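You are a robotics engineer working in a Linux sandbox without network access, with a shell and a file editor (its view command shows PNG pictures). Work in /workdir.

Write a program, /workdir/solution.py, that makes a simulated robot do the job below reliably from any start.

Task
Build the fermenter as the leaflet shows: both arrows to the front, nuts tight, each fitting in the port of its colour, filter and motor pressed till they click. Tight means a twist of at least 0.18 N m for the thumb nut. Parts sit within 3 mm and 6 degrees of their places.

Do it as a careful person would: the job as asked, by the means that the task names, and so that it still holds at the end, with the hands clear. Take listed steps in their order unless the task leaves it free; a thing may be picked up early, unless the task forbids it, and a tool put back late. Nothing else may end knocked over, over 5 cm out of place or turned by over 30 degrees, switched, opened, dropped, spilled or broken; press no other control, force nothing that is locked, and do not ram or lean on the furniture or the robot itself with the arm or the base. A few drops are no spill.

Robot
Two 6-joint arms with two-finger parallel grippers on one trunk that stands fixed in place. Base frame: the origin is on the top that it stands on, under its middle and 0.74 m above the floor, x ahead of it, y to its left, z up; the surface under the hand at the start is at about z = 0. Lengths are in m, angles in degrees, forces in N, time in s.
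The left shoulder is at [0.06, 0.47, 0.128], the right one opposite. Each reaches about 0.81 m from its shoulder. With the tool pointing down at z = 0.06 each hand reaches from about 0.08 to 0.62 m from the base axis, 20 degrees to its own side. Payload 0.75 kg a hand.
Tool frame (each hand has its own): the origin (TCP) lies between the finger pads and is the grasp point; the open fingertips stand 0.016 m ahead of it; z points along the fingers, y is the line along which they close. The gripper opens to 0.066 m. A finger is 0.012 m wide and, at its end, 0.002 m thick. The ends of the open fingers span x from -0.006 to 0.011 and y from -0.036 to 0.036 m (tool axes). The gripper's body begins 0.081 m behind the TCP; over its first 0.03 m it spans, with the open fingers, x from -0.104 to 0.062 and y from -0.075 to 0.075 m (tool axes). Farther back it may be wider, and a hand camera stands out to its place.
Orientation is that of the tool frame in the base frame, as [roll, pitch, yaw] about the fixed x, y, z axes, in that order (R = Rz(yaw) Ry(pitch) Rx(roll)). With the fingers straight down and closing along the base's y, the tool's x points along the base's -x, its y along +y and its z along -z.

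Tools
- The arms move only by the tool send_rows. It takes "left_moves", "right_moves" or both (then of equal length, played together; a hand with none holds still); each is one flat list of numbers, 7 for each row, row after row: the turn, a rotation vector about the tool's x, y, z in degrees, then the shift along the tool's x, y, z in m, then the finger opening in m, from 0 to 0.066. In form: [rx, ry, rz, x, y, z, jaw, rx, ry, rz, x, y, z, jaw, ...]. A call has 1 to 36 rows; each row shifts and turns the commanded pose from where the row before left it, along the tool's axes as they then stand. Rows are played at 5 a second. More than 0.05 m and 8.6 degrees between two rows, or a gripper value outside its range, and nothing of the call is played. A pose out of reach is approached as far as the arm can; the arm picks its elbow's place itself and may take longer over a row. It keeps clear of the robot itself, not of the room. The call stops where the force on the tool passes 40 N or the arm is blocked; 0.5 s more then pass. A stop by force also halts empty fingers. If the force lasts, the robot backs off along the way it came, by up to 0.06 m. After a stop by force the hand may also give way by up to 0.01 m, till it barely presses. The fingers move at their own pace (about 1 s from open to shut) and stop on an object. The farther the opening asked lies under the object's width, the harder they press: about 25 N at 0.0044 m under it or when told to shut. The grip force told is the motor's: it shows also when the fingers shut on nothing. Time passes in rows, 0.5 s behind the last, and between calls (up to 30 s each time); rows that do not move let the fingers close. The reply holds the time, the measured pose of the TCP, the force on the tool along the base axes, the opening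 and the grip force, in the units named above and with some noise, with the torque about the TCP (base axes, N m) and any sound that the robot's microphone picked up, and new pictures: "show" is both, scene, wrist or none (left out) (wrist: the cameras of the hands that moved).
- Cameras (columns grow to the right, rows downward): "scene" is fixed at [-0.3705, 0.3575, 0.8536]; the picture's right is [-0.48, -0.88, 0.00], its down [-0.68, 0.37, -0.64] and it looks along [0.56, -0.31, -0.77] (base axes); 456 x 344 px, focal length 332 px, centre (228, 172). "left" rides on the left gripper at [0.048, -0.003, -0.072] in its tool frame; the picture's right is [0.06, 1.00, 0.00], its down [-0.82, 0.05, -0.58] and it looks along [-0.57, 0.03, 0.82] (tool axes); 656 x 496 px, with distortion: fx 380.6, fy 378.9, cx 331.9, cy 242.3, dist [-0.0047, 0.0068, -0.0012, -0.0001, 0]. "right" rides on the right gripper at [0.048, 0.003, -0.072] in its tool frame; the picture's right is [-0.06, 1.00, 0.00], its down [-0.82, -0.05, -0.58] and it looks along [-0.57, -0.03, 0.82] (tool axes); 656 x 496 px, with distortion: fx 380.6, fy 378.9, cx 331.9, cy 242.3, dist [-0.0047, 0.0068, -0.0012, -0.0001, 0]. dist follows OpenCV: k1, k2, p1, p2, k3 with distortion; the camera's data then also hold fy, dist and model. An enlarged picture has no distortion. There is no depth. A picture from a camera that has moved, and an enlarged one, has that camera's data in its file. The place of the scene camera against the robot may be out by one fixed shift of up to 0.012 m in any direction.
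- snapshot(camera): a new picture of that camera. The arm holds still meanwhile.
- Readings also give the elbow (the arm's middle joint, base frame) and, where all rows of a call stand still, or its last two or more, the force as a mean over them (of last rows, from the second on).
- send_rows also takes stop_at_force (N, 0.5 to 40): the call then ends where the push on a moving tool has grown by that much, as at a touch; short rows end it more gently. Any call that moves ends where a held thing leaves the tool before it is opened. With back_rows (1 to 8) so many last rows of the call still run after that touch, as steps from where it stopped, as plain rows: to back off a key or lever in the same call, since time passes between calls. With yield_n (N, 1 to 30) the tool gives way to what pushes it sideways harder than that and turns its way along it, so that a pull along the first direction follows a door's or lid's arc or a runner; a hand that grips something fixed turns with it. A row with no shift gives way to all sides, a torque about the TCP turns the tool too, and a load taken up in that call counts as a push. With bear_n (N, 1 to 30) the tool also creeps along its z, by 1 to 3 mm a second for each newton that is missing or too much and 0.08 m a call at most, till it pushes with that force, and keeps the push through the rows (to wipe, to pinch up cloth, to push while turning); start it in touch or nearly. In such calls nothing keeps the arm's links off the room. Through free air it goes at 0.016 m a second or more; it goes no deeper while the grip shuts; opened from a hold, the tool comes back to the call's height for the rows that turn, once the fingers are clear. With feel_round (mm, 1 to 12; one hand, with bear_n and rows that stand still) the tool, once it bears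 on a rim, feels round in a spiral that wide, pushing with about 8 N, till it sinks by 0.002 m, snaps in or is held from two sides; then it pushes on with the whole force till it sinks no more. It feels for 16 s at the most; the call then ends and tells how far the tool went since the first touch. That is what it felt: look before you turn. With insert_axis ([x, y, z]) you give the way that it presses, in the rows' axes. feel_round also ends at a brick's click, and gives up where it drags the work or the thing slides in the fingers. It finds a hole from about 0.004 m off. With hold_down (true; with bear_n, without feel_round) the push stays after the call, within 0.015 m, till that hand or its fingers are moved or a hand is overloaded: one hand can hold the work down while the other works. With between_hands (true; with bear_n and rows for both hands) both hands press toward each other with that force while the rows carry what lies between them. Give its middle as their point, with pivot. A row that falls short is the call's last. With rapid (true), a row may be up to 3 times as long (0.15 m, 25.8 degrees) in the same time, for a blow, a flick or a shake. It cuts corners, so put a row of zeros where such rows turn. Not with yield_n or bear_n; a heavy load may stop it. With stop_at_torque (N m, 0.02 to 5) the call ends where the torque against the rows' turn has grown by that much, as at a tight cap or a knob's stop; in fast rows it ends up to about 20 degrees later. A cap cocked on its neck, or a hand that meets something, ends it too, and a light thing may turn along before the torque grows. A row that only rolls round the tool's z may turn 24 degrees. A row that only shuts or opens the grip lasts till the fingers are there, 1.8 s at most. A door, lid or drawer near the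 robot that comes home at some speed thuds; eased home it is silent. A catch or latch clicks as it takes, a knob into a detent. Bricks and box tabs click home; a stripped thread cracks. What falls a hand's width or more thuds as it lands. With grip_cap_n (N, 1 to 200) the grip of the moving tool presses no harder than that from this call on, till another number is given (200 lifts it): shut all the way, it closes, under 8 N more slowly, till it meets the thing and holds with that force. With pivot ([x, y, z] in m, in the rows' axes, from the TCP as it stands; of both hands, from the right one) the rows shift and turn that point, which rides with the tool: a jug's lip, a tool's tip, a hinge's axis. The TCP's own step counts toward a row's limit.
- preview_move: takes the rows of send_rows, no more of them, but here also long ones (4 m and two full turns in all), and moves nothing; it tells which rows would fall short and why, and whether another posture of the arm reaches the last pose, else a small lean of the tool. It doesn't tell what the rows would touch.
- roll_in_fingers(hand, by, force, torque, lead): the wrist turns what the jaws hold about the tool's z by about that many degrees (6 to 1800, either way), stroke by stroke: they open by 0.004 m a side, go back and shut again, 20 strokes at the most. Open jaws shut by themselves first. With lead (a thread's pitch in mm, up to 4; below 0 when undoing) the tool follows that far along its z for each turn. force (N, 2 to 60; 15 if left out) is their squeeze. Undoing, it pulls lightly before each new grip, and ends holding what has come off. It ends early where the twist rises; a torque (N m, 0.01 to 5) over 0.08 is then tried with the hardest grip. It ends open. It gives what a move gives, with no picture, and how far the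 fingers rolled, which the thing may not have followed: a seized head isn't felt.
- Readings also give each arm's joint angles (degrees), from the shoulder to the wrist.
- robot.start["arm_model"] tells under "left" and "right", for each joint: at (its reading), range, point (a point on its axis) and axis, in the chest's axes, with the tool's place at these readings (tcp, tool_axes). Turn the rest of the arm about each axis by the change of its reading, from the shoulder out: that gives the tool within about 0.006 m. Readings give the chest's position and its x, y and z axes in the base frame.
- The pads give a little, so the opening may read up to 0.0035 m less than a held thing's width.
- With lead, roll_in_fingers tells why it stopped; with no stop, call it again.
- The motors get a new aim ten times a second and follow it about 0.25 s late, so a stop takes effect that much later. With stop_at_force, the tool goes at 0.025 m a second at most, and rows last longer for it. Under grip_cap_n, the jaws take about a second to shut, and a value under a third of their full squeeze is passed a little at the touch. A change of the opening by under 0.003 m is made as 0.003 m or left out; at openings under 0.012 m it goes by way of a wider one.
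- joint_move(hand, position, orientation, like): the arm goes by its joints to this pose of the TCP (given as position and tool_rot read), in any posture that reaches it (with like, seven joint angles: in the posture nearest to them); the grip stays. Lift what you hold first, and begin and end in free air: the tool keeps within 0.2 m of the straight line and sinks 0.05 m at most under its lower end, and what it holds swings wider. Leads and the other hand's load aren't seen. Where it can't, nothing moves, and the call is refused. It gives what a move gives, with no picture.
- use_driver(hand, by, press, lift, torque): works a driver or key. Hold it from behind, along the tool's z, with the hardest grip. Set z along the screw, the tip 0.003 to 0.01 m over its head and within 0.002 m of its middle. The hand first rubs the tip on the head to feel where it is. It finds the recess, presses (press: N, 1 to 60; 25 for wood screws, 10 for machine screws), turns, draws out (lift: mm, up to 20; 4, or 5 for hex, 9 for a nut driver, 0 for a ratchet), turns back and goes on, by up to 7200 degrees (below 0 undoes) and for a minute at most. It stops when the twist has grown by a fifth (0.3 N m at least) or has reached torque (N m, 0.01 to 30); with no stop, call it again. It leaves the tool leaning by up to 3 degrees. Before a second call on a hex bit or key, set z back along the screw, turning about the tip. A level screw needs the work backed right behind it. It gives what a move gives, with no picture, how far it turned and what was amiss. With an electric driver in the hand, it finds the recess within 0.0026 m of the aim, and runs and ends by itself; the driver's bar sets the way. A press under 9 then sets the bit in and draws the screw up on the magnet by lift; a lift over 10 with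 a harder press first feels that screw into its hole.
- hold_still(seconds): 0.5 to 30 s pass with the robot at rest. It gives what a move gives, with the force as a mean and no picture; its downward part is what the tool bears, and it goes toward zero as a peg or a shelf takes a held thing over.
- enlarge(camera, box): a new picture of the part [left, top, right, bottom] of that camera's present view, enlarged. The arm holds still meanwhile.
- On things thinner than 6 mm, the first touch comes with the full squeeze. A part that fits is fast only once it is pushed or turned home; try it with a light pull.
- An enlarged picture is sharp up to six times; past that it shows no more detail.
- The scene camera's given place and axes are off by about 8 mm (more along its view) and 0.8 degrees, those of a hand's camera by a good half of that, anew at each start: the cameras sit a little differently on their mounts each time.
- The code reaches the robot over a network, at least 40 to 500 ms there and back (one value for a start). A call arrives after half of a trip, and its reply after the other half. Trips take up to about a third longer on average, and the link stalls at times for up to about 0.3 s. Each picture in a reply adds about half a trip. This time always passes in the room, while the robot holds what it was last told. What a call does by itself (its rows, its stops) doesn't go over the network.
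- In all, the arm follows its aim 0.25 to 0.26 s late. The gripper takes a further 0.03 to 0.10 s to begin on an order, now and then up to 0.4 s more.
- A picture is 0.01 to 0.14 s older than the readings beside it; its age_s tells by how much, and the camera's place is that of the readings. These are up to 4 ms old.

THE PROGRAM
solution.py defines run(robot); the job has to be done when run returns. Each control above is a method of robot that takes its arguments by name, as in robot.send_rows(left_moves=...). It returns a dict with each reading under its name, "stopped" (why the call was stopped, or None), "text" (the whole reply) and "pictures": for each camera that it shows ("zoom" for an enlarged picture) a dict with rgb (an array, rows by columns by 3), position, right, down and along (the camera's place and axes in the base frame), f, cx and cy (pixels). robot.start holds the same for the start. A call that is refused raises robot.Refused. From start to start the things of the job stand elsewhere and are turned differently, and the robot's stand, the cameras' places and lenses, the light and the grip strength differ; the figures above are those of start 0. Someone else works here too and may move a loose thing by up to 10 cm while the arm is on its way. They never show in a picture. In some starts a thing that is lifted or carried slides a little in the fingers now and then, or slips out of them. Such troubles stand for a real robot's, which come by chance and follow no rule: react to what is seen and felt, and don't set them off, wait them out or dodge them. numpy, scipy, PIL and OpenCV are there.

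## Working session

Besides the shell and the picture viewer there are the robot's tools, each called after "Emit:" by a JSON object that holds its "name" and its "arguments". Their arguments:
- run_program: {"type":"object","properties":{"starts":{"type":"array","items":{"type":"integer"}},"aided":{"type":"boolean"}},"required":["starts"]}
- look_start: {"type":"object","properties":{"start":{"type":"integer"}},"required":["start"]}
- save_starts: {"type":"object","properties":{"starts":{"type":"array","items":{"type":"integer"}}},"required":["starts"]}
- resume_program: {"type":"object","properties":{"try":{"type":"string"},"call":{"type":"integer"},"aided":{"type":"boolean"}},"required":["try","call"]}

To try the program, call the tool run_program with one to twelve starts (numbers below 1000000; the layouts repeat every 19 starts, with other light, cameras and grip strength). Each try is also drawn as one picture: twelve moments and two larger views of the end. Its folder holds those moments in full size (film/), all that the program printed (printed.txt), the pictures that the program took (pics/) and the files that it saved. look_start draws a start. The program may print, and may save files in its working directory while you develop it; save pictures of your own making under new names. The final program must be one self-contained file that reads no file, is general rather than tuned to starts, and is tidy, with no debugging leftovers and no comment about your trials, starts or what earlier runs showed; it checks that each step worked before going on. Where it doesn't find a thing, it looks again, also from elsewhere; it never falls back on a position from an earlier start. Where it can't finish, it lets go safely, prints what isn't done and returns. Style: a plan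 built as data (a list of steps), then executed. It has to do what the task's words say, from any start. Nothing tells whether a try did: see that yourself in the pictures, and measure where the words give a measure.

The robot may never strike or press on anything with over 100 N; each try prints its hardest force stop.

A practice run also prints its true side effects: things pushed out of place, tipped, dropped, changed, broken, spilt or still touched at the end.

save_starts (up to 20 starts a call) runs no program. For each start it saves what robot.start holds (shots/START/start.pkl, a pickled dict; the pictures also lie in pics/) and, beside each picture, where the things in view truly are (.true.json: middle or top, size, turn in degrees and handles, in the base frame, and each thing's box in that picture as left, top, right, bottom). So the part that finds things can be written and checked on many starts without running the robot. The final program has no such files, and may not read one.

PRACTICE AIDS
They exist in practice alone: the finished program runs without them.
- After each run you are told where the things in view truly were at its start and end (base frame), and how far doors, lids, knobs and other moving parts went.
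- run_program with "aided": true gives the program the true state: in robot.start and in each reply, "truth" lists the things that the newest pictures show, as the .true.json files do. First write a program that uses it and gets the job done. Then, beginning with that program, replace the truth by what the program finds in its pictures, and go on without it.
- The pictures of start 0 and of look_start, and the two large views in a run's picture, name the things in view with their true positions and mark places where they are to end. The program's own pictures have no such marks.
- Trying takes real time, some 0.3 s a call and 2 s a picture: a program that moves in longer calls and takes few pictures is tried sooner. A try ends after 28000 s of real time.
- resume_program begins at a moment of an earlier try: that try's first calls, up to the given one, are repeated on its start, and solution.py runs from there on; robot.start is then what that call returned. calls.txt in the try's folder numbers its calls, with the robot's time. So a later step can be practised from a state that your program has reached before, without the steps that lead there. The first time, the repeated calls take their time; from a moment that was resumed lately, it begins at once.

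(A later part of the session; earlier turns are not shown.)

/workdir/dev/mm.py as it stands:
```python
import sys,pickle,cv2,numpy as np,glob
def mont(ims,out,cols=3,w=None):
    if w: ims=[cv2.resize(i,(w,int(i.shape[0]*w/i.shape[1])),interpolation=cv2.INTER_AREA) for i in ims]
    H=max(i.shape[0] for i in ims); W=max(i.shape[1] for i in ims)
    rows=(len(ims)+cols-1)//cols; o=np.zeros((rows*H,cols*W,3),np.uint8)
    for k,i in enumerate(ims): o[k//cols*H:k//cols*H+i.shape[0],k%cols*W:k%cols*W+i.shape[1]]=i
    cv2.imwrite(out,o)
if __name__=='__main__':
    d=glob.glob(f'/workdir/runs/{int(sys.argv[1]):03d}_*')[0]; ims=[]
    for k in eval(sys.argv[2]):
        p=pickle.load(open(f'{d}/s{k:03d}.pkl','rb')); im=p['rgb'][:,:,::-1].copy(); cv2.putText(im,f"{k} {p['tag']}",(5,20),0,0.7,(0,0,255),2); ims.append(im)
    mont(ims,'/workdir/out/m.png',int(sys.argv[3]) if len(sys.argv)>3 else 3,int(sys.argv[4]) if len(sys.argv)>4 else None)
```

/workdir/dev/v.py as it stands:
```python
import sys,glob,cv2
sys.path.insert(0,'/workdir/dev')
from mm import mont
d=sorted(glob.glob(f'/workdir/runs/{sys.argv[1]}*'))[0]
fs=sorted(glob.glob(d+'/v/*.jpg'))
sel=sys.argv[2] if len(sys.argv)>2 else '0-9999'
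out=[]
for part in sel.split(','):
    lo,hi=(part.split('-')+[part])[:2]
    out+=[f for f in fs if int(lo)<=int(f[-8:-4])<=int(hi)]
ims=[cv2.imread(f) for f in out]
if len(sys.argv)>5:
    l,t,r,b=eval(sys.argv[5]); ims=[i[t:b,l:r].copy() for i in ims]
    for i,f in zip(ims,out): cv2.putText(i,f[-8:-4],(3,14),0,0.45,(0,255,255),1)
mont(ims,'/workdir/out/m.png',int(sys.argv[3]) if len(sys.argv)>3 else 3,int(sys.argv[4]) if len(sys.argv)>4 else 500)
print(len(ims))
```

Emit:
{"name": "run_program", "arguments": {"starts": [100,107,112,115,119,121,130,131,132,133,138,141], "aided": true}}

```text
start 100: the program ran to its end; ended at 1240 s after 627 calls; force stops 0; side effects: none; picture: runs/042_start100/film.png
truly, at the start (base frame, m): stirrer shaft middle [0.191, 0.284, 0.073], turned -65.0 degrees; head plate middle [0.018, 0.277, 0.017], turned -114.0 degrees; acidity probe middle [0.332, -0.281, 0.082], turned -72.0 degrees; oxygen probe middle [0.314, -0.229, 0.082], turned -72.0 degrees; temperature probe middle [0.261, -0.247, 0.084], turned -72.0 degrees; air pipe middle [0.244, -0.195, 0.079], turned -72.0 degrees; condenser middle [0.297, -0.177, 0.131], turned -72.0 degrees; thumb nut middle [0.184, 0.4, 0.009], turned 147.0 degrees; thumb nut middle [0.24, 0.378, 0.009], turned 77.0 degrees; air filter middle [0.278, -0.299, 0.122], turned 108.0 degrees; stirrer motor middle [0.095, -0.184, 0.018], turned 106.0 degrees; probe holder middle [0.288, -0.238, 0.057], turned -72.0 degrees; fermenter stand middle [0.168, 0.05, 0.079], turned -90.0 degrees; leaflet middle [0.452, 0.331, 0.133], turned -76.0 degrees
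truly, at the end (base frame, m): stirrer shaft middle [0.167, 0.05, 0.109], turned -95.0 degrees; head plate middle [0.168, 0.049, 0.155], turned -91.0 degrees; acidity probe middle [0.14, 0.07, 0.124], turned -71.0 degrees; oxygen probe middle [0.141, 0.03, 0.124], turned -51.0 degrees; temperature probe middle [0.177, 0.017, 0.126], turned -21.0 degrees; air pipe middle [0.178, 0.081, 0.121], turned 68.0 degrees; condenser middle [0.201, 0.049, 0.173], turned -51.0 degrees; thumb nut middle [0.168, -0.028, 0.155], turned 76.0 degrees; thumb nut middle [0.168, 0.128, 0.154], turned -65.0 degrees; air filter middle [0.178, 0.081, 0.194], turned 180.0 degrees; stirrer motor middle [0.168, 0.049, 0.204], turned 175.0 degrees; leaflet middle [0.452, 0.331, 0.133], turned -76.0 degrees; probe holder middle [0.288, -0.238, 0.057], turned -72.0 degrees; reagent jar cap middle [0.548, 0.66, 0.098], turned -75.0 degrees; glass slide carton middle [0.548, -0.53, 0.014], turned -83.0 degrees
place first nut: the first nut slipped from the fingers
place motor: the motor is not where it was
The fermenter is built.

start 107: the program ran to its end; ended at 1202 s after 579 calls; force stops 0; side effects: none; picture: runs/042_start107/film.png
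truly, at the start (base frame, m): stirrer shaft middle [0.196, 0.166, 0.073], turned -47.0 degrees; head plate middle [0.037, 0.25, 0.017], turned -99.0 degrees; acidity probe middle [0.353, -0.384, 0.082], turned -83.0 degrees; oxygen probe middle [0.346, -0.33, 0.082], turned -83.0 degrees; temperature probe middle [0.29, -0.337, 0.084], turned -83.0 degrees; air pipe middle [0.284, -0.282, 0.079], turned -83.0 degrees; condenser middle [0.339, -0.275, 0.131], turned -83.0 degrees; thumb nut middle [0.151, 0.304, 0.009], turned -18.0 degrees; thumb nut middle [0.201, 0.284, 0.009], turned -112.0 degrees; air filter middle [0.297, -0.391, 0.122], turned 97.0 degrees; stirrer motor middle [0.055, -0.258, 0.018], turned -122.0 degrees; probe holder middle [0.318, -0.333, 0.057], turned -83.0 degrees; reagent jar cap middle [0.548, 0.56, 0.098], turned -75.0 degrees; reagent jar middle [0.548, 0.56, 0.052], turned -75.0 degrees; glass slide carton middle [0.548, -0.63, 0.014], turned -83.0 degrees
truly, at the end (base frame, m): stirrer shaft middle [0.168, -0.049, 0.109], turned -57.0 degrees; head plate middle [0.167, -0.049, 0.155], turned -90.0 degrees; acidity probe middle [0.14, -0.029, 0.124], turned 31.0 degrees; oxygen probe middle [0.14, -0.069, 0.124], turned -89.0 degrees; temperature probe middle [0.178, -0.081, 0.126], turned 16.0 degrees; air pipe middle [0.177, -0.016, 0.121], turned -60.0 degrees; condenser middle [0.202, -0.048, 0.173], turned -39.0 degrees; thumb nut middle [0.168, 0.028, 0.154], turned -93.0 degrees; thumb nut middle [0.168, -0.128, 0.155], turned 80.0 degrees; air filter middle [0.177, -0.016, 0.194], turned -170.0 degrees; stirrer motor middle [0.167, -0.049, 0.204], turned 78.0 degrees; probe holder middle [0.318, -0.333, 0.057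], turned -83.0 degrees
place second nut: the second nut is not where it was
The fermenter is built.

start 112: the program ran to its end; ended at 1367 s after 614 calls; force stops 0; side effects: none; picture: runs/042_start112/film.png
truly, at the start (base frame, m): stirrer shaft middle [0.229, 0.133, 0.073], turned -84.0 degrees; head plate middle [0.025, 0.225, 0.017], turned -136.0 degrees; acidity probe middle [0.372, -0.278, 0.082], turned -81.0 degrees; oxygen probe middle [0.363, -0.224, 0.082], turned -81.0 degrees; temperature probe middle [0.308, -0.233, 0.084], turned -81.0 degrees; air pipe middle [0.299, -0.179, 0.079], turned -81.0 degrees; condenser middle [0.354, -0.17, 0.131], turned -81.0 degrees; thumb nut middle [0.179, 0.275, 0.009], turned 91.0 degrees; thumb nut middle [0.261, 0.239, 0.009], turned 140.0 degrees; air filter middle [0.317, -0.287, 0.122], turned 99.0 degrees; stirrer motor middle [0.033, -0.251, 0.018], turned 29.0 degrees; probe holder middle [0.335, -0.229, 0.057], turned -81.0 degrees; fermenter stand middle [0.168, -0.05, 0.079], turned -90.0 degrees; leaflet middle [0.473, 0.201, 0.133], turned -85.0 degrees; glass slide carton middle [0.548, -0.63, 0.014], turned -83.0 degrees
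truly, at the end (base frame, m): stirrer shaft middle [0.168, -0.05, 0.109], turned -86.0 degrees; head plate middle [0.168, -0.051, 0.155], turned -90.0 degrees; acidity probe middle [0.141, -0.031, 0.124], turned 10.0 degrees; oxygen probe middle [0.14, -0.071, 0.124], turned -89.0 degrees; temperature probe middle [0.178, -0.083, 0.126], turned 0.0 degrees; air pipe middle [0.179, -0.018, 0.121], turned -60.0 degrees; condenser middle [0.202, -0.051, 0.173], turned -90.0 degrees; thumb nut middle [0.168, 0.028, 0.154], turned -23.0 degrees; thumb nut middle [0.168, -0.128, 0.155], turned -81.0 degrees; air filter middle [0.179, -0.018, 0.194], turned 180.0 degrees; stirrer motor middle [0.168, -0.05, 0.204], turned 69.0 degrees; probe holder middle [0.335, -0.229, 0.057], turned -81.0 degrees; reagent jar cap middle [0.548, 0.56, 0.098], turned -75.0 degrees; reagent jar middle [0.548, 0.56, 0.052], turned -75.0 degrees; leaflet middle [0.473, 0.201, 0.133], turned -85.0 degrees
place shaft: the shaft is not where it was
The fermenter is built.

start 115: the program ran to its end; ended at 1239 s after 620 calls; force stops 0; side effects: none; picture: runs/042_start115/film.png
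truly, at the start (base frame, m): stirrer shaft middle [0.278, 0.176, 0.073], turned -12.0 degrees; head plate middle [0.06, 0.198, 0.017], turned 100.0 degrees; acidity probe middle [0.247, -0.389, 0.082], turned -84.0 degrees; oxygen probe middle [0.241, -0.335, 0.082], turned -84.0 degrees; temperature probe middle [0.186, -0.341, 0.084], turned -84.0 degrees; air pipe middle [0.18, -0.286, 0.079], turned -84.0 degrees; condenser middle [0.235, -0.28, 0.131], turned -84.0 degrees; thumb nut middle [0.15, 0.347, 0.009], turned -88.0 degrees; thumb nut middle [0.18, 0.295, 0.009], turned 129.0 degrees; air filter middle [0.192, -0.395, 0.122], turned 96.0 degrees; stirrer motor middle [0.035, -0.254, 0.018], turned 71.0 degrees; probe holder middle [0.214, -0.338, 0.057], turned -84.0 degrees; reagent jar cap middle [0.548, 0.56, 0.098], turned -75.0 degrees; reagent jar middle [0.548, 0.56, 0.052], turned -75.0 degrees; leaflet middle [0.491, 0.164, 0.133], turned -85.0 degrees
truly, at the end (base frame, m): stirrer shaft middle [0.167, -0.049, 0.109], turned -41.0 degrees; head plate middle [0.168, -0.05, 0.155], turned -90.0 degrees; acidity probe middle [0.141, -0.029, 0.124], turned 21.0 degrees; oxygen probe middle [0.141, -0.069, 0.124], turned -89.0 degrees; temperature probe middle [0.179, -0.082, 0.126], turned -5.0 degrees; air pipe middle [0.179, -0.018, 0.121], turned -64.0 degrees; condenser middle [0.203, -0.051, 0.173], turned -45.0 degrees; thumb nut middle [0.168, -0.128, 0.155], turned 112.0 degrees; thumb nut middle [0.168, 0.028, 0.154], turned 50.0 degrees; air filter middle [0.179, -0.018, 0.194], turned -179.0 degrees; stirrer motor middle [0.168, -0.05, 0.204], turned 94.0 degrees; probe holder middle [0.213, -0.338, 0.057], turned -84.0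 degrees; reagent jar cap middle [0.548, 0.56, 0.098], turned -75.0 degrees; reagent jar middle [0.548, 0.56, 0.052], turned -75.0 degrees
place plate: the plate is not where it was
The fermenter is built.

start 119: the program ran to its end; ended at 1221 s after 603 calls; force stops 0; side effects: none; picture: runs/042_start119/film.png
truly, at the start (base frame, m): stirrer shaft middle [0.191, 0.284, 0.073], turned -65.0 degrees; head plate middle [0.018, 0.277, 0.017], turned -114.0 degrees; acidity probe middle [0.332, -0.281, 0.082], turned -72.0 degrees; oxygen probe middle [0.314, -0.229, 0.082], turned -72.0 degrees; temperature probe middle [0.261, -0.247, 0.084], turned -72.0 degrees; air pipe middle [0.244, -0.195, 0.079], turned -72.0 degrees; condenser middle [0.297, -0.177, 0.131], turned -72.0 degrees; thumb nut middle [0.184, 0.4, 0.009], turned 147.0 degrees; thumb nut middle [0.24, 0.378, 0.009], turned 77.0 degrees; air filter middle [0.278, -0.299, 0.122], turned 108.0 degrees; stirrer motor middle [0.095, -0.184, 0.018], turned 106.0 degrees; probe holder middle [0.288, -0.238, 0.057], turned -72.0 degrees; fermenter stand middle [0.168, 0.05, 0.079], turned -90.0 degrees; leaflet middle [0.452, 0.331, 0.133], turned -76.0 degrees
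truly, at the end (base frame, m): stirrer shaft middle [0.167, 0.05, 0.109], turned -95.0 degrees; head plate middle [0.167, 0.051, 0.155], turned -90.0 degrees; acidity probe middle [0.14, 0.071, 0.124], turned -80.0 degrees; oxygen probe middle [0.14, 0.03, 0.124], turned -51.0 degrees; temperature probe middle [0.178, 0.018, 0.126], turned -21.0 degrees; air pipe middle [0.178, 0.083, 0.121], turned 70.0 degrees; condenser middle [0.202, 0.052, 0.173], turned -31.0 degrees; thumb nut middle [0.168, 0.128, 0.154], turned 40.0 degrees; thumb nut middle [0.168, -0.028, 0.155], turned 35.0 degrees; air filter middle [0.178, 0.083, 0.194], turned -180.0 degrees; stirrer motor middle [0.167, 0.051, 0.204], turned -175.0 degrees; leaflet middle [0.452, 0.331, 0.133], turned -76.0 degrees; probe holder middle [0.288, -0.238, 0.057], turned -72.0 degrees; reagent jar cap middle [0.548, 0.66, 0.098], turned -75.0 degrees; glass slide carton middle [0.548, -0.53, 0.014], turned -83.0 degrees
place motor: the motor is not where it was
The fermenter is built.

start 121: the program ran to its end; ended at 1323 s after 639 calls; force stops 0; side effects: none; picture: runs/042_start121/film.png
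truly, at the start (base frame, m): stirrer shaft middle [0.327, -0.113, 0.073], turned -101.0 degrees; head plate middle [0.163, 0.149, 0.017], turned 3.0 degrees; acidity probe middle [0.265, -0.37, 0.082], turned -114.0 degrees; oxygen probe middle [0.287, -0.32, 0.082], turned -114.0 degrees; temperature probe middle [0.235, -0.297, 0.084], turned -114.0 degrees; air pipe middle [0.258, -0.247, 0.079], turned -114.0 degrees; condenser middle [0.309, -0.269, 0.131], turned -114.0 degrees; thumb nut middle [0.182, 0.303, 0.009], turned 40.0 degrees; thumb nut middle [0.235, 0.348, 0.009], turned -93.0 degrees; air filter middle [0.213, -0.348, 0.122], turned 66.0 degrees; stirrer motor middle [0.075, -0.282, 0.018], turned -161.0 degrees; reagent jar cap middle [0.548, 0.56, 0.098], turned -75.0 degrees; reagent jar middle [0.548, 0.56, 0.052], turned -75.0 degrees; probe holder middle [0.261, -0.309, 0.057], turned -114.0 degrees; leaflet middle [0.463, 0.221, 0.133], turned -95.0 degrees; glass slide carton middle [0.548, -0.63, 0.014], turned -83.0 degrees
truly, at the end (base frame, m): stirrer shaft middle [0.167, -0.05, 0.109], turned -81.0 degrees; head plate middle [0.168, -0.05, 0.155], turned -90.0 degrees; acidity probe middle [0.141, -0.029, 0.124], turned -11.0 degrees; oxygen probe middle [0.139, -0.07, 0.124], turned -90.0 degrees; temperature probe middle [0.177, -0.083, 0.126], turned -41.0 degrees; air pipe middle [0.178, -0.018, 0.121], turned -70.0 degrees; condenser middle [0.202, -0.049, 0.173], turned -70.0 degrees; thumb nut middle [0.168, -0.128, 0.155], turned -124.0 degrees; thumb nut middle [0.168, 0.028, 0.154], turned 150.0 degrees; air filter middle [0.178, -0.018, 0.194], turned 140.0 degrees; stirrer motor middle [0.168, -0.05, 0.204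], turned 90.0 degrees; probe holder middle [0.261, -0.309, 0.057], turned -114.0 degrees; reagent jar cap middle [0.548, 0.56, 0.098], turned -75.0 degrees; leaflet middle [0.463, 0.221, 0.133], turned -95.0 degrees; reagent jar middle [0.548, 0.56, 0.052], turned -75.0 degrees
The fermenter is built.

start 130: the program ran to its end; ended at 1279 s after 671 calls; force stops 0; side effects: none; picture: runs/042_start130/film.png
truly, at the start (base frame, m): stirrer shaft middle [0.27, 0.135, 0.073], turned 80.0 degrees; head plate middle [0.055, 0.163, 0.017], turned -18.0 degrees; acidity probe middle [0.313, -0.324, 0.082], turned -105.0 degrees; oxygen probe middle [0.327, -0.271, 0.082], turned -105.0 degrees; temperature probe middle [0.273, -0.257, 0.084], turned -105.0 degrees; air pipe middle [0.287, -0.203, 0.079], turned -105.0 degrees; condenser middle [0.341, -0.218, 0.131], turned -105.0 degrees; thumb nut middle [0.222, 0.244, 0.009], turned 103.0 degrees; thumb nut middle [0.31, 0.289, 0.009], turned -165.0 degrees; air filter middle [0.259, -0.31, 0.122], turned 75.0 degrees; stirrer motor middle [0.12, -0.234, 0.018], turned -83.0 degrees; probe holder middle [0.3, -0.264, 0.057], turned -105.0 degrees; reagent jar cap middle [0.548, 0.56, 0.098], turned -75.0 degrees; reagent jar middle [0.548, 0.56, 0.052], turned -75.0 degrees; fermenter stand middle [0.168, -0.05, 0.079], turned -90.0 degrees; leaflet middle [0.48, 0.122, 0.133], turned -79.0 degrees
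truly, at the end (base frame, m): stirrer shaft middle [0.167, -0.05, 0.109], turned 61.0 degrees; head plate middle [0.167, -0.051, 0.155], turned -90.0 degrees; acidity probe middle [0.14, -0.031, 0.124], turned -11.0 degrees; oxygen probe middle [0.14, -0.071, 0.124], turned -90.0 degrees; temperature probe middle [0.177, -0.083, 0.126], turned -40.0 degrees; air pipe middle [0.177, -0.019, 0.121], turned -61.0 degrees; condenser middle [0.201, -0.05, 0.173], turned -70.0 degrees; thumb nut middle [0.168, -0.128, 0.155], turned -72.0 degrees; thumb nut middle [0.168, 0.028, 0.154], turned -171.0 degrees; air filter middle [0.177, -0.019, 0.194], turned 130.0 degrees; stirrer motor middle [0.167, -0.051, 0.204], turned -120.0 degrees; probe holder middle [0.3, -0.264, 0.057], turned -105.0 degrees
place motor: the right arm cannot reach where it should
The fermenter is built.

start 131: the program ran to its end; ended at 1322 s after 661 calls; force stops 0; side effects: none; picture: runs/042_start131/film.png
truly, at the start (base frame, m): stirrer shaft middle [0.229, 0.133, 0.073], turned -84.0 degrees; head plate middle [0.025, 0.225, 0.017], turned -136.0 degrees; acidity probe middle [0.372, -0.279, 0.082], turned -81.0 degrees; oxygen probe middle [0.363, -0.224, 0.082], turned -81.0 degrees; temperature probe middle [0.308, -0.233, 0.084], turned -81.0 degrees; air pipe middle [0.299, -0.179, 0.079], turned -81.0 degrees; condenser middle [0.354, -0.17, 0.131], turned -81.0 degrees; thumb nut middle [0.261, 0.239, 0.009], turned 140.0 degrees; air filter middle [0.316, -0.288, 0.122], turned 99.0 degrees; stirrer motor middle [0.033, -0.251, 0.018], turned 29.0 degrees; fermenter stand middle [0.168, -0.05, 0.079], turned -90.0 degrees; probe holder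 middle [0.335, -0.229, 0.057], turned -81.0 degrees; leaflet middle [0.473, 0.201, 0.133], turned -85.0 degrees; glass slide carton middle [0.548, -0.63, 0.014], turned -83.0 degrees
truly, at the end (base frame, m): stirrer shaft middle [0.168, -0.049, 0.109], turned -94.0 degrees; head plate middle [0.168, -0.049, 0.155], turned -90.0 degrees; acidity probe middle [0.14, -0.029, 0.124], turned 21.0 degrees; oxygen probe middle [0.14, -0.07, 0.124], turned -99.0 degrees; temperature probe middle [0.179, -0.082, 0.126], turned 0.0 degrees; air pipe middle [0.178, -0.017, 0.121], turned -60.0 degrees; condenser middle [0.201, -0.049, 0.173], turned -89.0 degrees; thumb nut middle [0.168, 0.028, 0.154], turned -13.0 degrees; thumb nut middle [0.168, -0.128, 0.155], turned -147.0 degrees; air filter middle [0.178, -0.017, 0.194], turned -170.0 degrees; stirrer motor middle [0.168, -0.049, 0.204], turned 68.0 degrees; probe holder middle [0.335, -0.229, 0.057], turned -81.0 degrees; reagent jar cap middle [0.548, 0.56, 0.098], turned -75.0 degrees; reagent jar middle [0.548, 0.56, 0.052], turned -75.0 degrees; leaflet middle [0.473, 0.201, 0.133], turned -85.0 degrees
place filter: the filter has turned in the fingers
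place filter: the filter has turned in the fingers
The fermenter is built.

start 132: the program ran to its end; ended at 1294 s after 674 calls; force stops 0; side effects: none; picture: runs/042_start132/film.png
truly, at the start (base frame, m): stirrer shaft middle [0.237, 0.17, 0.073], turned -19.0 degrees; head plate middle [0.007, 0.201, 0.017], turned -75.0 degrees; acidity probe middle [0.337, -0.366, 0.082], turned -55.0 degrees; oxygen probe middle [0.305, -0.321, 0.082], turned -55.0 degrees; temperature probe middle [0.259, -0.353, 0.084], turned -55.0 degrees; air pipe middle [0.227, -0.308, 0.079], turned -55.0 degrees; condenser middle [0.273, -0.276, 0.131], turned -55.0 degrees; thumb nut middle [0.153, 0.299, 0.009], turned 162.0 degrees; thumb nut middle [0.242, 0.286, 0.009], turned -148.0 degrees; air filter middle [0.291, -0.398, 0.122], turned 125.0 degrees; stirrer motor middle [0.006, -0.214, 0.018], turned -126.0 degrees; probe holder middle [0.282, -0.337, 0.057], turned -55.0 degrees; leaflet middle [0.435, 0.264, 0.133], turned -89.0 degrees; reagent jar cap middle [0.548, 0.56, 0.098], turned -75.0 degrees; reagent jar middle [0.548, 0.56, 0.052], turned -75.0 degrees; fermenter stand middle [0.168, -0.05, 0.079], turned -90.0 degrees
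truly, at the end (base frame, m): stirrer shaft middle [0.168, -0.05, 0.109], turned -41.0 degrees; head plate middle [0.168, -0.049, 0.155], turned -91.0 degrees; acidity probe middle [0.141, -0.029, 0.124], turned 49.0 degrees; oxygen probe middle [0.14, -0.07, 0.124], turned 21.0 degrees; temperature probe middle [0.178, -0.083, 0.126], turned 30.0 degrees; air pipe middle [0.178, -0.017, 0.121], turned -41.0 degrees; condenser middle [0.202, -0.05, 0.173], turned -11.0 degrees; thumb nut middle [0.168, -0.128, 0.155], turned -3.0 degrees; thumb nut middle [0.168, 0.028, 0.154], turned 101.0 degrees; air filter middle [0.178, -0.017, 0.194], turned -150.0 degrees; stirrer motor middle [0.168, -0.049, 0.204], turned 89.0 degrees; probe holder middle [0.282, -0.337, 0.057], turned -55.0 degrees; leaflet middle [0.435, 0.264, 0.133], turned -89.0 degrees
The fermenter is built.

start 133: the program ran to its end; ended at 1223 s after 614 calls; force stops 0; side effects: none; picture: runs/042_start133/film.png
truly, at the start (base frame, m): stirrer shaft middle [0.391, -0.1, 0.073], turned -80.0 degrees; head plate middle [0.039, 0.275, 0.017], turned -65.0 degrees; acidity probe middle [0.261, -0.352, 0.082], turned -69.0 degrees; oxygen probe middle [0.241, -0.3, 0.082], turned -69.0 degrees; temperature probe middle [0.189, -0.32, 0.084], turned -69.0 degrees; air pipe middle [0.169, -0.269, 0.079], turned -69.0 degrees; condenser middle [0.221, -0.249, 0.131], turned -69.0 degrees; thumb nut middle [0.211, 0.233, 0.009], turned 49.0 degrees; thumb nut middle [0.175, 0.289, 0.009], turned -161.0 degrees; air filter middle [0.209, -0.372, 0.122], turned 111.0 degrees; stirrer motor middle [0.003, -0.227, 0.018], turned 164.0 degrees; reagent jar cap middle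 [0.548, 0.56, 0.098], turned -75.0 degrees; probe holder middle [0.215, -0.31, 0.057], turned -69.0 degrees; reagent jar middle [0.548, 0.56, 0.052], turned -75.0 degrees; leaflet middle [0.464, 0.237, 0.133], turned -76.0 degrees; fermenter stand middle [0.168, -0.05, 0.079], turned -90.0 degrees
truly, at the end (base frame, m): stirrer shaft middle [0.169, -0.049, 0.109], turned -49.0 degrees; head plate middle [0.169, -0.048, 0.155], turned -90.0 degrees; acidity probe middle [0.141, -0.028, 0.124], turned 30.0 degrees; oxygen probe middle [0.141, -0.069, 0.124], turned -88.0 degrees; temperature probe middle [0.18, -0.08, 0.126], turned 0.0 degrees; air pipe middle [0.179, -0.016, 0.121], turned -61.0 degrees; condenser middle [0.204, -0.048, 0.173], turned -40.0 degrees; thumb nut middle [0.169, -0.127, 0.155], turned -165.0 degrees; thumb nut middle [0.168, 0.029, 0.154], turned 101.0 degrees; air filter middle [0.179, -0.016, 0.194], turned -171.0 degrees; stirrer motor middle [0.169, -0.048, 0.204], turned 89.0 degrees; probe holder middle [0.215, -0.31, 0.057], turned -69.0 degrees; reagent jar cap middle [0.548, 0.56, 0.098], turned -75.0 degrees; leaflet middle [0.464, 0.237, 0.133], turned -76.0 degrees; reagent jar middle [0.548, 0.56, 0.052], turned -75.0 degrees
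The fermenter is built.

start 138: the program ran to its end; ended at 1409 s after 640 calls; force stops 0; side effects: none; picture: runs/042_start138/film.png
truly, at the start (base frame, m): stirrer shaft middle [0.19, 0.284, 0.073], turned -65.0 degrees; head plate middle [0.018, 0.277, 0.017], turned -114.0 degrees; acidity probe middle [0.332, -0.281, 0.082], turned -72.0 degrees; oxygen probe middle [0.314, -0.229, 0.082], turned -72.0 degrees; temperature probe middle [0.261, -0.247, 0.084], turned -72.0 degrees; air pipe middle [0.244, -0.195, 0.079], turned -72.0 degrees; condenser middle [0.297, -0.177, 0.131], turned -72.0 degrees; thumb nut middle [0.184, 0.4, 0.009], turned 147.0 degrees; thumb nut middle [0.24, 0.378, 0.009], turned 77.0 degrees; air filter middle [0.279, -0.299, 0.122], turned 108.0 degrees; stirrer motor middle [0.096, -0.184, 0.018], turned 106.0 degrees; probe holder middle [0.288, -0.238, 0.057], turned -72.0 degrees; fermenter stand middle [0.168, 0.05, 0.079], turned -90.0 degrees; leaflet middle [0.452, 0.331, 0.133], turned -76.0 degrees
truly, at the end (base frame, m): stirrer shaft middle [0.168, 0.049, 0.109], turned -92.0 degrees; head plate middle [0.169, 0.048, 0.155], turned -91.0 degrees; acidity probe middle [0.141, 0.069, 0.124], turned -80.0 degrees; oxygen probe middle [0.14, 0.028, 0.124], turned -41.0 degrees; temperature probe middle [0.179, 0.015, 0.126], turned -13.0 degrees; air pipe middle [0.18, 0.08, 0.121], turned 69.0 degrees; condenser middle [0.202, 0.047, 0.173], turned -42.0 degrees; thumb nut middle [0.168, -0.029, 0.155], turned 6.0 degrees; thumb nut middle [0.169, 0.127, 0.154], turned -24.0 degrees; air filter middle [0.18, 0.08, 0.194], turned 179.0 degrees; stirrer motor middle [0.169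, 0.048, 0.204], turned -63.0 degrees; leaflet middle [0.452, 0.331, 0.133], turned -76.0 degrees; probe holder middle [0.288, -0.238, 0.057], turned -72.0 degrees; glass slide carton middle [0.548, -0.53, 0.014], turned -83.0 degrees
place shaft: the shaft slipped from the fingers
The fermenter is built.

start 141: the program ran to its end; ended at 1171 s after 604 calls; force stops 0; side effects: none; picture: runs/042_start141/film.png
truly, at the start (base frame, m): stirrer shaft middle [0.178, 0.243, 0.073], turned 91.0 degrees; head plate middle [0.017, 0.275, 0.017], turned 98.0 degrees; acidity probe middle [0.281, -0.235, 0.082], turned -73.0 degrees; oxygen probe middle [0.264, -0.182, 0.082], turned -73.0 degrees; temperature probe middle [0.211, -0.199, 0.084], turned -73.0 degrees; air pipe middle [0.194, -0.147, 0.079], turned -73.0 degrees; condenser middle [0.248, -0.13, 0.131], turned -73.0 degrees; thumb nut middle [0.257, 0.323, 0.009], turned 74.0 degrees; thumb nut middle [0.212, 0.407, 0.009], turned -64.0 degrees; air filter middle [0.227, -0.252, 0.122], turned 107.0 degrees; stirrer motor middle [0.078, -0.283, 0.018], turned -113.0 degrees; probe holder middle [0.237, -0.191, 0.057], turned -73.0 degrees; fermenter stand middle [0.168, 0.05, 0.079], turned -90.0 degrees; leaflet middle [0.405, 0.369, 0.133], turned -88.0 degrees
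truly, at the end (base frame, m): stirrer shaft middle [0.169, 0.05, 0.109], turned 71.0 degrees; head plate middle [0.168, 0.049, 0.155], turned -89.0 degrees; acidity probe middle [0.141, 0.068, 0.124], turned -90.0 degrees; oxygen probe middle [0.141, 0.028, 0.124], turned -59.0 degrees; temperature probe middle [0.179, 0.016, 0.126], turned -29.0 degrees; air pipe middle [0.178, 0.081, 0.121], turned -79.0 degrees; condenser middle [0.202, 0.05, 0.173], turned -47.0 degrees; thumb nut middle [0.168, 0.128, 0.154], turned -22.0 degrees; thumb nut middle [0.168, -0.028, 0.155], turned -114.0 degrees; air filter middle [0.178, 0.081, 0.194], turned 171.0 degrees; stirrer motor middle [0.168, 0.049, 0.204], turned -9.0 degrees; leaflet middle [0.405, 0.369, 0.133], turned -88.0 degrees; probe holder middle [0.237, -0.191, 0.057], turned -73.0 degrees; glass slide carton middle [0.548, -0.53, 0.014], turned -83.0 degrees
The fermenter is built.
```

```bash
cd /workdir; python dev/brief.py 042 "turned|reach|slipped" 900 | grep -v "^=="; python dev/brief.py 042 "JAM" 60 | tr '\n' ' ' | sed 's/END t=[0-9]* real=[0-9]*//g; s/[lr]\.[a-z]* [0-9/]*([-0-9,]*)//g'; python dev/margins.py 042 | grep conf
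```

```text
108 place first nut: p/l/0 l.fir 62/79(12,0,0) l.fir 65/78(12,1,1) !119['stopped in row 7 (left hand): the held thing left the tool; the comm <<119 the first nut slipped from the fingers>> loc(11,0,0) p/l/0 l.fir 58/77(12,0,0) l.fir 69/78(12,1,1) l.pla 135/140(12,0,1) l.HAND 51/58(12,1,1)...pIN l.pla 291/313(12,0,1) l.fir 66/78(12,0,0)
568 place motor: T/r/-70 r.mot 110/160(-4,-1,-1) r.mot 110/160(-4,-1,-1) r.mot 94/125(-4,-1,-1) <<576 the right arm cannot reach where it should>> T/r/100 r.mot 109/164(-4,-1,-1) r.mot 110/164(-4,-1,-1) r.mot 109/162(-4,-1,-1) r.mot 110/162(-4,-1,-1) r.HAND 85/135(-7,-3,1)[0,1,0,2,0,-2]..pIN p/r/-50 r.mot 119/164(-7,-3,0) r.mot 106/141(-8,-4,-1) r.pla 0/0(-2,-2,1) r.pla 0/0(-2,-2,1) l.pla 163/172(-3,-2,0) l.HAND 69/108(-2,-3,-1).......................JAM@635 r.pla 0/0(-2,-2,1) r.pla 0/0(-2,-2,1) l.pla 163/172(-3,-2,0) l.HAND 80/110(-2,-3,0)..........pIN l.pla 172/188(-3,-2,1) l.mot 96/154(-4,-1,1)
496 place filter: p/r/0 r.hol 162/193(-5,-7,0) r.fil 62/65(-6,-7,0) r.hol 140/161(-5,-7,0) r.fil 62/65(-6,-7,0) <<501 SLIDE filter 11>> r.pla 110/114(-2,-5,0) l.pla 144/151(-3,-5,0) l.HAND 15/69(-1,-5,-18)[0,16,0,0,0,29] r.HAND 14/37(0,-11,9)[0,-1,0,6,0,2] <<511 the filter has turned in the fingers>> r.HAND 35/43(-11,-6,1)[0,-18,0,0,0,10]...pIN loc(-10,-5,-1) p/r/0 r.fil 65/66(-9,-6,-1) r.fil 64/65(-9,-7,-1) <<528 SLIDE filter 10>> r.pla 108/115(-2,-5,0) l.pla 140/148(-3,-5,0) l.HAND 15/66(-2,-6,-18)[0,16,0,2,0,28] r.HAND 13/35(0,-11,9)[0,-1,0,6,0,1] <<538 the filter has turned in the fingers>> r.HAND 22/39(-8,-6,-6)[0,-21,0,-2,0,15]...pppppJAM@549 loc(-11,-5,0) p/r/0 r.fil 64/66(-10,-6,-1) r.fil 64/65(-10,-6,-1) <<559 SLIDE filter 10>> r.pla 111/114(-2,-5,0) l.pla 140/151(-3,-5,0) l.HAND 26/34(-1,-5,0)[0,0,0,0,0,10]......pIN l.pla 147/151(-3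,-5,0) l.fil 74/83(1,-3,2)
35 place shaft: s/l/0 l.sha 121/161(12,0,-2) l.sha 116/145(12,0,-1) <<39 SLIDE shaft 23>> !45['stopped in row 6 (left hand): the held thing left the tool; the comm <<45 the shaft slipped from the fingers>> loc(11,-1,0) s/l/0 l.sha 120/161(12,-1,-1) l.sha 111/140(11,-1,-1) <<53 SLIDE shaft 15>> l.sta 58/61(12,0,0) r.sta 153/202(12,-1,0) r.HAND 93/115(13,0,0)[0,0,0,1,0,21]....... !70[1.6 0.4 0.1]..pIN r.sta 219/294(12,0,0) r.sha 17/20(10,-2,0)
== 042_start100 627  == 042_start107 579  == 042_start112 614  197 place second nut: p/l/30  l.sec 88/93 == 042_start115 620  338 place red: p/r/0  r.red 37/40(5,0,-1 == 042_start119 603  == 042_start121 639  == 042_start130 671  568 place motor: T/r/-70  r.mot 110/1 == 042_start131 661  496 place filter: p/r/0  r.fil 62/65(- == 042_start132 674  == 042_start133 614  78 place plate: s/l/-10  l.pla 337/360( 241 place second nut: p/l/30  l.sec 88/94 == 042_start138 640  446 place green: p/r/30  r.gre 44/44(12 == 042_start141 604  99 place first nut: p/l/0  l.fir 64/77(-3 225 place second nut: p/l/0  l.sec 66/78( ('blue', 'place/conf') 12 med 0.91 0.83 30/36@042:119#413 0.86 31/36@042:100#434
('condenser', 'place/conf') 12 med 0.89 0.82 27/33@042:100#523 0.88 28/32@042:130#521
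('filter', 'click/conf') 12 med 0.84 0.66 47/71@042:119#538 0.74 52/70@042:138#557
('filter', 'place/conf') 12 med 0.95 0.88 71/81@042:133#525 0.89 74/83@042:131#581
('green', 'place/conf') 11 med 0.91 0.86 31/36@042:100#493 0.86 31/36@042:115#470
('motor', 'click/conf') 13 med 0.69 0.55 84/154@042:115#617 0.61 94/154@042:130#669
('motor', 'place/conf') 12 med 0.73 0.62 94/151@042:141#590 0.62 76/122@042:115#603
('nut', 'place/conf') 24 med 0.88 0.75 58/77@042:115#142 0.79 61/77@042:131#117
('nut', 'tighten/conf') 24 med 0.88 0.75 58/77@042:100#214 0.76 59/78@042:130#228
('plate', 'click/conf') 25 med 0.91 0.87 164/189@042:119#538 0.88 168/190@042:141#535
('plate', 'place/conf') 124 med 0.93 0.82 237/288@042:130#252 0.84 143/170@042:115#603
('plate', 'tighten/conf') 24 med 0.94 0.84 32/38@042:130#228 0.86 50/58@042:115#233
('red', 'place/conf') 14 med 0.91 0.56 19/34@042:115#378 0.59 20/34@042:130#405
('shaft', 'place/conf') 13 med 0.85 0.60 15/25@042:130#66 0.70 14/20@042:130#65
('stand', 'place/conf') 26 med 0.74 0.69 209/304@042:115#63 0.69 209/301@042:132#68
('yellow', 'place/conf') 14 med 0.94 0.63 26/41@042:130#462 0.64 27/42@042:115#439
```

```bash
cd /workdir && python dev/v.py 042_start131 510,511,538,570,571 3 560 2>&1 | tail -3; ls runs/042_start131/v | grep jpg | tail -22 | tr '\n' ' '; python dev/brief.py 042_start115,042_start138,042_start133,042_start141 "JAM" 600; sed -n '/STEP place motor/,$p' runs/042_start130/log.txt | cut -c1-190 | head -64
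```

```text
3
0524.jpg 0526.jpg 0528.jpg 0537.jpg 0538.jpg 0541.jpg 0555.jpg 0557.jpg 0559.jpg 0568.jpg 0569.jpg 0581.jpg 0595.jpg 0599.jpg 0601.jpg 0609.jpg 0618.jpg 0620.jpg 0629.jpg 0630.jpg 0646.jpg 0659.jpg == 042_start115 620 END t=1239 real=1934
338 place red: p/r/0 r.hol 258/275(4,1,0) r.red 37/40(5,0,-1) r.hol 152/164(4,1,0) r.red 39/40(5,0,-1) r.pla 189/212(5,1,0) l.pla 322/355(4,0,0) l.HAND 61/87(4,1,0)............JAM@365 r.pla 178/203(4,1,0) l.pla 320/358(4,0,0) l.HAND 64/87(4,0,0)....pIN l.pla 284/310(4,0,0) l.red 19/34(4,-1,-1) r.pla 183/207(5,1,0) r.red 26/40(4,1,-2)
== 042_start138 640 END t=1409 real=2017
446 place green: p/r/30 r.hol 149/185(12,0,0) r.gre 44/44(12,0,0) r.hol 143/169(12,0,0) r.gre 46/46(12,0,1) <<451 SLIDE green 17>> r.pla 71/77(12,0,0) l.pla 232/244(12,1,-1) l.HAND 78/96(12,-1,0)[0,-1,0,-9,0,15].....JAM@472 r.pla 70/80(12,0,0) l.pla 232/243(12,1,-1) l.HAND 83/103(12,-1,0).....pIN l.pla 181/196(12,1,-1) l.gre 34/36(15,-2,0)
== 042_start133 614 END t=1223 real=1928
78 place plate: s/l/-10 l.pla 401/404(-3,0,0) l.pla 337/360(-3,0,0) <<83 SLIDE plate 14>> l.sta 0/0(-3,0,0) l.sta 0/0(-3,0,0) r.sta 213/300(-4,0,0) l.HAND 228/267(-4,0,0)[0,-1,0,3,0,14]...... !100[-0. 1.7 -2.1]..JAM@103 l.sta 0/0(-3,0,0) l.sta 0/0(-3,0,0) r.sta 221/300(-4,0,0) r.HAND 32/87(-3,0,-8)[0,0,0,1,0,8] l.HAND 228/267(-3,0,0)...........pIN r.sta 78/102(-4,0,0) r.pla 367/400(-4,0,1)
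241 place second nut: p/l/30 l.sec 70/88(-5,0,0) l.sec 88/94(-4,0,2) <<245 SLIDE second nut 6>> l.pla 94/96(-4,-1,2) l.HAND 63/71(-4,0,2)[0,0,0,-4,-1,5]......JAM@260 l.pla 90/93(-4,-1,2) l.HAND 62/72(-4,-1,1)...........pIN l.pla 217/235(-4,-1,2) l.sec 80/85(-4,0,2)
== 042_start141 604 END t=1171 real=1801
99 place first nut: p/l/0 l.fir 63/78(-3,2,0) l.fir 64/77(-3,3,0) <<104 SLIDE first nut 4>> l.pla 138/139(-3,2,0) l.HAND 53/57(-4,3,1)[0,1,0,-1,0,4]....JAM@117 l.pla 142/145(-3,2,0) l.HAND 53/57(-3,2,-1)[0,4,0,-1,0,1]...pIN l.pla 312/328(-3,2,0) l.fir 69/77(-4,2,0)
225 place second nut: p/l/0 l.sec 58/77(-4,2,0) l.sec 66/78(-4,2,1) <<229 SLIDE second nut 7>> l.pla 59/63(-3,2,0) l.HAND 58/62(-2,3,0)[0,1,0,0,0,6].....JAM@242 l.pla 53/59(-3,2,0) l.HAND 57/62(-2,3,0)...pIN l.pla 51/59(-3,2,0) l.sec 66/77(-3,3,1)
568 STEP place motor t=1046 real=1726
568  way motor p[ 320. -500.    0.] ax[0. 0.] yaw0.0 T right tilt -70 7.3s
572   fit r motor 110/160 p[ 111.9 -193.8   16.6] ax[  6.3 -57. ] yaw-58.0 d [ 0.9  0.6 -0.7] ERR[-3.5 -1.  -1.3] true[0.12, -0.234, 0.018] y-83 t90
572   fit r motor 110/160 p[ 112.  -193.7   16.6] ax[  6.2 -57. ] yaw-56.1 d [ 0.9  0.6 -0.7] ERR[-3.5 -1.  -1.3] true[0.12, -0.234, 0.018] y-83 t90
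574   fit r motor 94/125 p[ 112.  -193.3   16.8] ax[  6.2 -57. ] yaw41.2 d [0.1 0.5 0.2] ERR[-3.5 -0.6 -1.3] true[0.12, -0.234, 0.018] y-83 t90
576 PRINT place motor: the right arm cannot reach where it should
578  way motor p[ 292.5 -527.5   18. ] ax[40.5 40.5] yaw45.0 T right tilt 100 6.9s
581   fit r motor 109/164 p[ 111.9 -193.7   16.5] ax[  6.3 -57. ] yaw-53.6 d [-0.1 -0.4 -0.2] ERR[-3.5 -1.  -1.4] true[0.12, -0.234, 0.018] y-83 t90
581   fit r motor 110/164 p[ 111.9 -193.7   16.5] ax[  6.3 -56.9] yaw-53.5 d [-0.1 -0.4 -0.2] ERR[-3.5 -1.  -1.4] true[0.12, -0.234, 0.018] y-83 t90
583   fit r motor 109/162 p[ 111.6 -193.5   16.6] ax[  6.5 -56.9] yaw-57.3 d [-0.3  0.2  0. ] ERR[-3.7 -0.7 -1.4] true[0.12, -0.234, 0.018] y-83 t90
583   fit r motor 110/162 p[ 111.6 -193.5   16.6] ax[  6.5 -56.9] yaw-57.4 d [-0.3  0.2  0. ] ERR[-3.7 -0.7 -1.4] true[0.12, -0.234, 0.018] y-83 t90
586   closed 0.0351 33.3
590   hand r motor 85/135 [ 0.   1.4 -0.1  1.5 -0.2 -2.4] ax [40.7 40.3] ERR[-6.9 -2.9  0.7] true[0.329, -0.497, 0.05] y82 t90 before ERR[-7.5 -3.7 -1.5] tr
591     fol tip[-3.4 -0.9  0.1] ax[-0.3 -0.2] yaw-0.2 F[1.3, -0.1, 3.4] w0.0351
592     fol tip[-0.8 -1.6  0.8] ax[-0.4  0. ] yaw-0.4 F[0.2, -1.6, 8.8] w0.0351
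593     pre tip[-0.8 -1.6  0.7] ax[-0.4  0. ] yaw-0.4 F[1.8, -0.1, 0.7] w0.0351
593  lowered True
597  way motor p[164.7 -52.9 162.6] ax[-0.  0.] yaw-90.4 p right tilt -50 8.6s
600   fit r motor 119/164 p[ 291.3 -526.9   17.9] ax[40.4 40.6] yaw-37.0 d [-2.9  1.1 -1. ] ERR[-7.4 -3.4 -0.1] true[0.328, -0.494, 0.018] y136 t90
602   fit r motor 106/141 p[ 290.5 -527.9   17. ] ax[40.4 40.6] yaw-59.5 d [-0.8 -1.  -0.9] ERR[-8.2 -4.5 -1.1] true[0.328, -0.494, 0.018] y136 t90
607   closed 0.0349 33.1
611   fit r plate 0/0 p[164.7 -52.9 138.6] ax[0. 0.] yaw-90.4 d [0. 0. 0.] ERR[-2.3 -1.9  0.6] true[0.167, -0.051, 0.155] y-90 t0
611   fit r plate 0/0 p[164.7 -52.9 138.6] ax[0. 0.] yaw-99.4 d [0. 0. 0.] ERR[-2.3 -1.9  0.6] true[0.167, -0.051, 0.155] y-90 t0
612   fit l plate 163/172 p[164.  -53.1 138.5] ax[-0.1  0. ] yaw-90.4 d [-0.8 -0.2 -0.1] ERR[-3.1 -2.1  0.5] true[0.167, -0.051, 0.155] y-90 t0
612   hand l motor 69/108 [ 0.1 -0.3 -0.1  0.9 -0.2 -1.8] ax [0.1 0.3] ERR[-2.2 -3.  -0.6] true[0.163, -0.056, 0.275] y-120 t1 before ERR[-1.8 -1.1 -1.1] tr
613     fol tip[-0.9  0.6 60. ] ax[-0.   0.1] yaw-0.1 F[1.4, 2.1, 2.6] w0.0349
614     fol tip[ 0.5 -0.2 53.1] ax[-0.4 -0.2] yaw0.1 F[2.6, 9.1, 2.0] w0.0349
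615     fol tip[-1.3 -0.3 54.3] ax[ 0.  -0.2] yaw0.1 F[-1.2, -4.1, -1.3] w0.0349
616     fol tip[-0.2 -1.4 51.5] ax[-0.3  0.1] yaw0.1 F[1.5, 10.7, 1.8] w0.0349
617     fol tip[ 0.2 -0.6 51.3] ax[-0.3  0.1] yaw0.1 F[2.0, 9.3, 1.7] w0.0349
618     fol tip[-1.2  0.4 52.5] ax[0.1 0.1] yaw0.2 F[-1.4, -2.9, -3.8] w0.0349
619     fol tip[-0.3  0.4 51.7] ax[-0.1  0.1] yaw0.1 F[1.0, 8.6, -1.0] w0.0349
620     fol tip[ 0.4  0.9 51.9] ax[-0.2  0. ] yaw0.0 F[2.8, 10.6, -0.6] w0.0349
621     fol tip[ 0.4  0.8 51.9] ax[-0.2 -0. ] yaw-0.1 F[2.1, 9.5, -1.2] w0.0349
622     fol tip[ 0.9 -0.7 50.2] ax[-0.2  0.1] yaw0.2 F[2.6, 10.1, 2.5] w0.0349
623     fol tip[ 0.2 -1.6 42. ] ax[ 0.3 -0.2] yaw0.3 F[-1.1, 1.8, 2.8] w0.0349
624     fol tip[ 0.1 -0.3 25.1] ax[ 0.4 -0.1] yaw-0.1 F[0.7, 1.0, 3.3] w0.0349
625     fol tip[ 0.9 -0.8 14.8] ax[ 0.4 -0.1] yaw0.2 F[-0.1, 1.2, 2.9] w0.0349
626     fol tip[ 0.6  0.4 12.7] ax[ 0.2 -0.3] yaw-0.0 F[-1.0, -5.0, -4.3] w0.0349
627     fol tip[ 0.3 -1.4 13.4] ax[ 0.1 -0.2] yaw0.0 F[-0.4, -6.3, -7.0] w0.0349
628     fol tip[-0.6 -0.5 15.1] ax[ 0.3 -0.2] yaw0.2 F[-2.1, -8.4, -7.5] w0.0349
629     fol tip[ 0.8 -0.1 14.4] ax[-0.1 -0.2] yaw0.2 F[0.7, 3.0, -4.8] w0.0349
630     fol tip[ 0.6  0.2 14.3] ax[-0.1 -0.2] yaw0.2 F[-2.7, -9.2, -5.8] w0.0349
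631     fol tip[-0.6  1.1 14.2] ax[-0.1 -0.2] yaw-0.0 F[-0.2, -8.3, -6.4] w0.0349
632     fol tip[-0.8  0.4 14.5] ax[-0.  -0.2] yaw-0.0 F[2.8, 6.4, -3.7] w0.0349
633     fol tip[-0.7 -0.1 14.7] ax[-0.  -0.2] yaw-0.1 F[2.6, 9.7, -3.5] w0.0349
634     fol tip[-2.2 -1.7  8.7] ax[ 0.7 -0.5] yaw0.6 F[0.6, 3.0, 7.6] w0.0349
635     fol tip[-4.3 -1.2  8.5] ax[ 1.4 -1.3] yaw1.3 F[-0.6, 5.6, 8.7] w0.0349
635  lowered False
637   fit r plate 0/0 p[164.7 -52.9 138.6] ax[ 0. -0.] yaw-90.4 d [-0.  0. -0.] ERR[-2.3 -1.9  0.6] true[0.167, -0.051, 0.155] y-90 t0
637   fit r plate 0/0 p[164.7 -52.9 138.6] ax[ 0. -0.] yaw-99.4 d [-0.  0. -0.] ERR[-2.3 -1.9  0.6] true[0.167, -0.051, 0.155] y-90 t0
638   fit l plate 163/172 p[164.  -53.1 138.5] ax[-0.1  0. ] yaw-90.3 d [-0.7 -0.1 -0.1] ERR[-3.  -2.   0.5] true[0.167, -0.051, 0.155] y-90 t0
638   hand l motor 80/110 [ 0.1  1.9 -0.1 -0.5 -0.3  0.2] ax [0.5 1.9] ERR[-1.9 -3.4 -0.1] true[0.166, -0.05, 0.271] y-120 t2 before ERR[-2.2 -3.3 -0.4] tr
639     fol tip[-2.  -0.4 62.2] ax[0.1 0. ] yaw-0.0 F[1.1, 10.9, 2.5] w0.0349
640     fol tip[ 0.7 -0.9 52.9] ax[0.1 0.1] yaw0.1 F[1.7, 9.3, 0.7] w0.0349
641     fol tip[ 0.2  0.1 53.4] ax[0.4 0.1] yaw0.1 F[-2.3, -6.0, -7.5] w0.0349
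642     fol tip[ 0.4  0.7 40.9] ax[0.2 0.3] yaw0.3 F[0.1, 1.1, 3.1] w0.0349
643     fol tip[ 1.   1.8 22. ] ax[-0.  -0.1] yaw0.1 F[0.4, 0.8, 2.5] w0.0349
644     fol tip[-0.5 -0.4 15.7] ax[ 0.1 -0.2] yaw0.1 F[0.5, 0.7, 3.7] w0.0349
645     fol tip[-0.2 -0.8 15.1] ax[0.  0.1] yaw-0.1 F[0.8, 7.2, 0.3] w0.0349
646     fol tip[-0.2 -1.1 15.2] ax[0.  0.2] yaw0.1 F[0.3, 7.6, -0.5] w0.0349
647     fol tip[ 0.4  0.1 14.8] ax[-0.1  0.2] yaw0.0 F[1.3, 10.0, 0.9] w0.0349
648     fol tip[0.7 1.7 3. ] ax[-0.1 -0. ] yaw-0.0 F[0.3, 1.1, 4.3] w0.0349
649     pre tip[ 1.8  1.2 -0. ] ax[-0.6 -0.1] yaw0.1 F[-0.3, 3.9, 4.5] w0.0349
```

```bash
cd /workdir && python dev/v.py 042_start131 510,511,569 3 560 2>&1 | tail -3; cp out/m.png out/m0.png; python dev/v.py 042_start115 378,379,617 3 560; grep "^576 " runs/042_start130/calls.log | cut -c1-700
```

```text
3
3
576 send_rows {'right_moves': 8} {'position': [0.1216, -0.2517, 0.0378], 'tool_rot': [-178.9, -22.6, 91.2], 'contact_force': [0.4, 1.1, 4.9], 'torque': [-0.23, 0.18, 0.12], 'width': 0.0521, 'grasp_force': 0.1, 'hand out of reach, approached as far as the arm can': "row 5 (row 5: the arm would meet the robot's body; short by 0.004 m and 0.0 degrees)"} None []
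```

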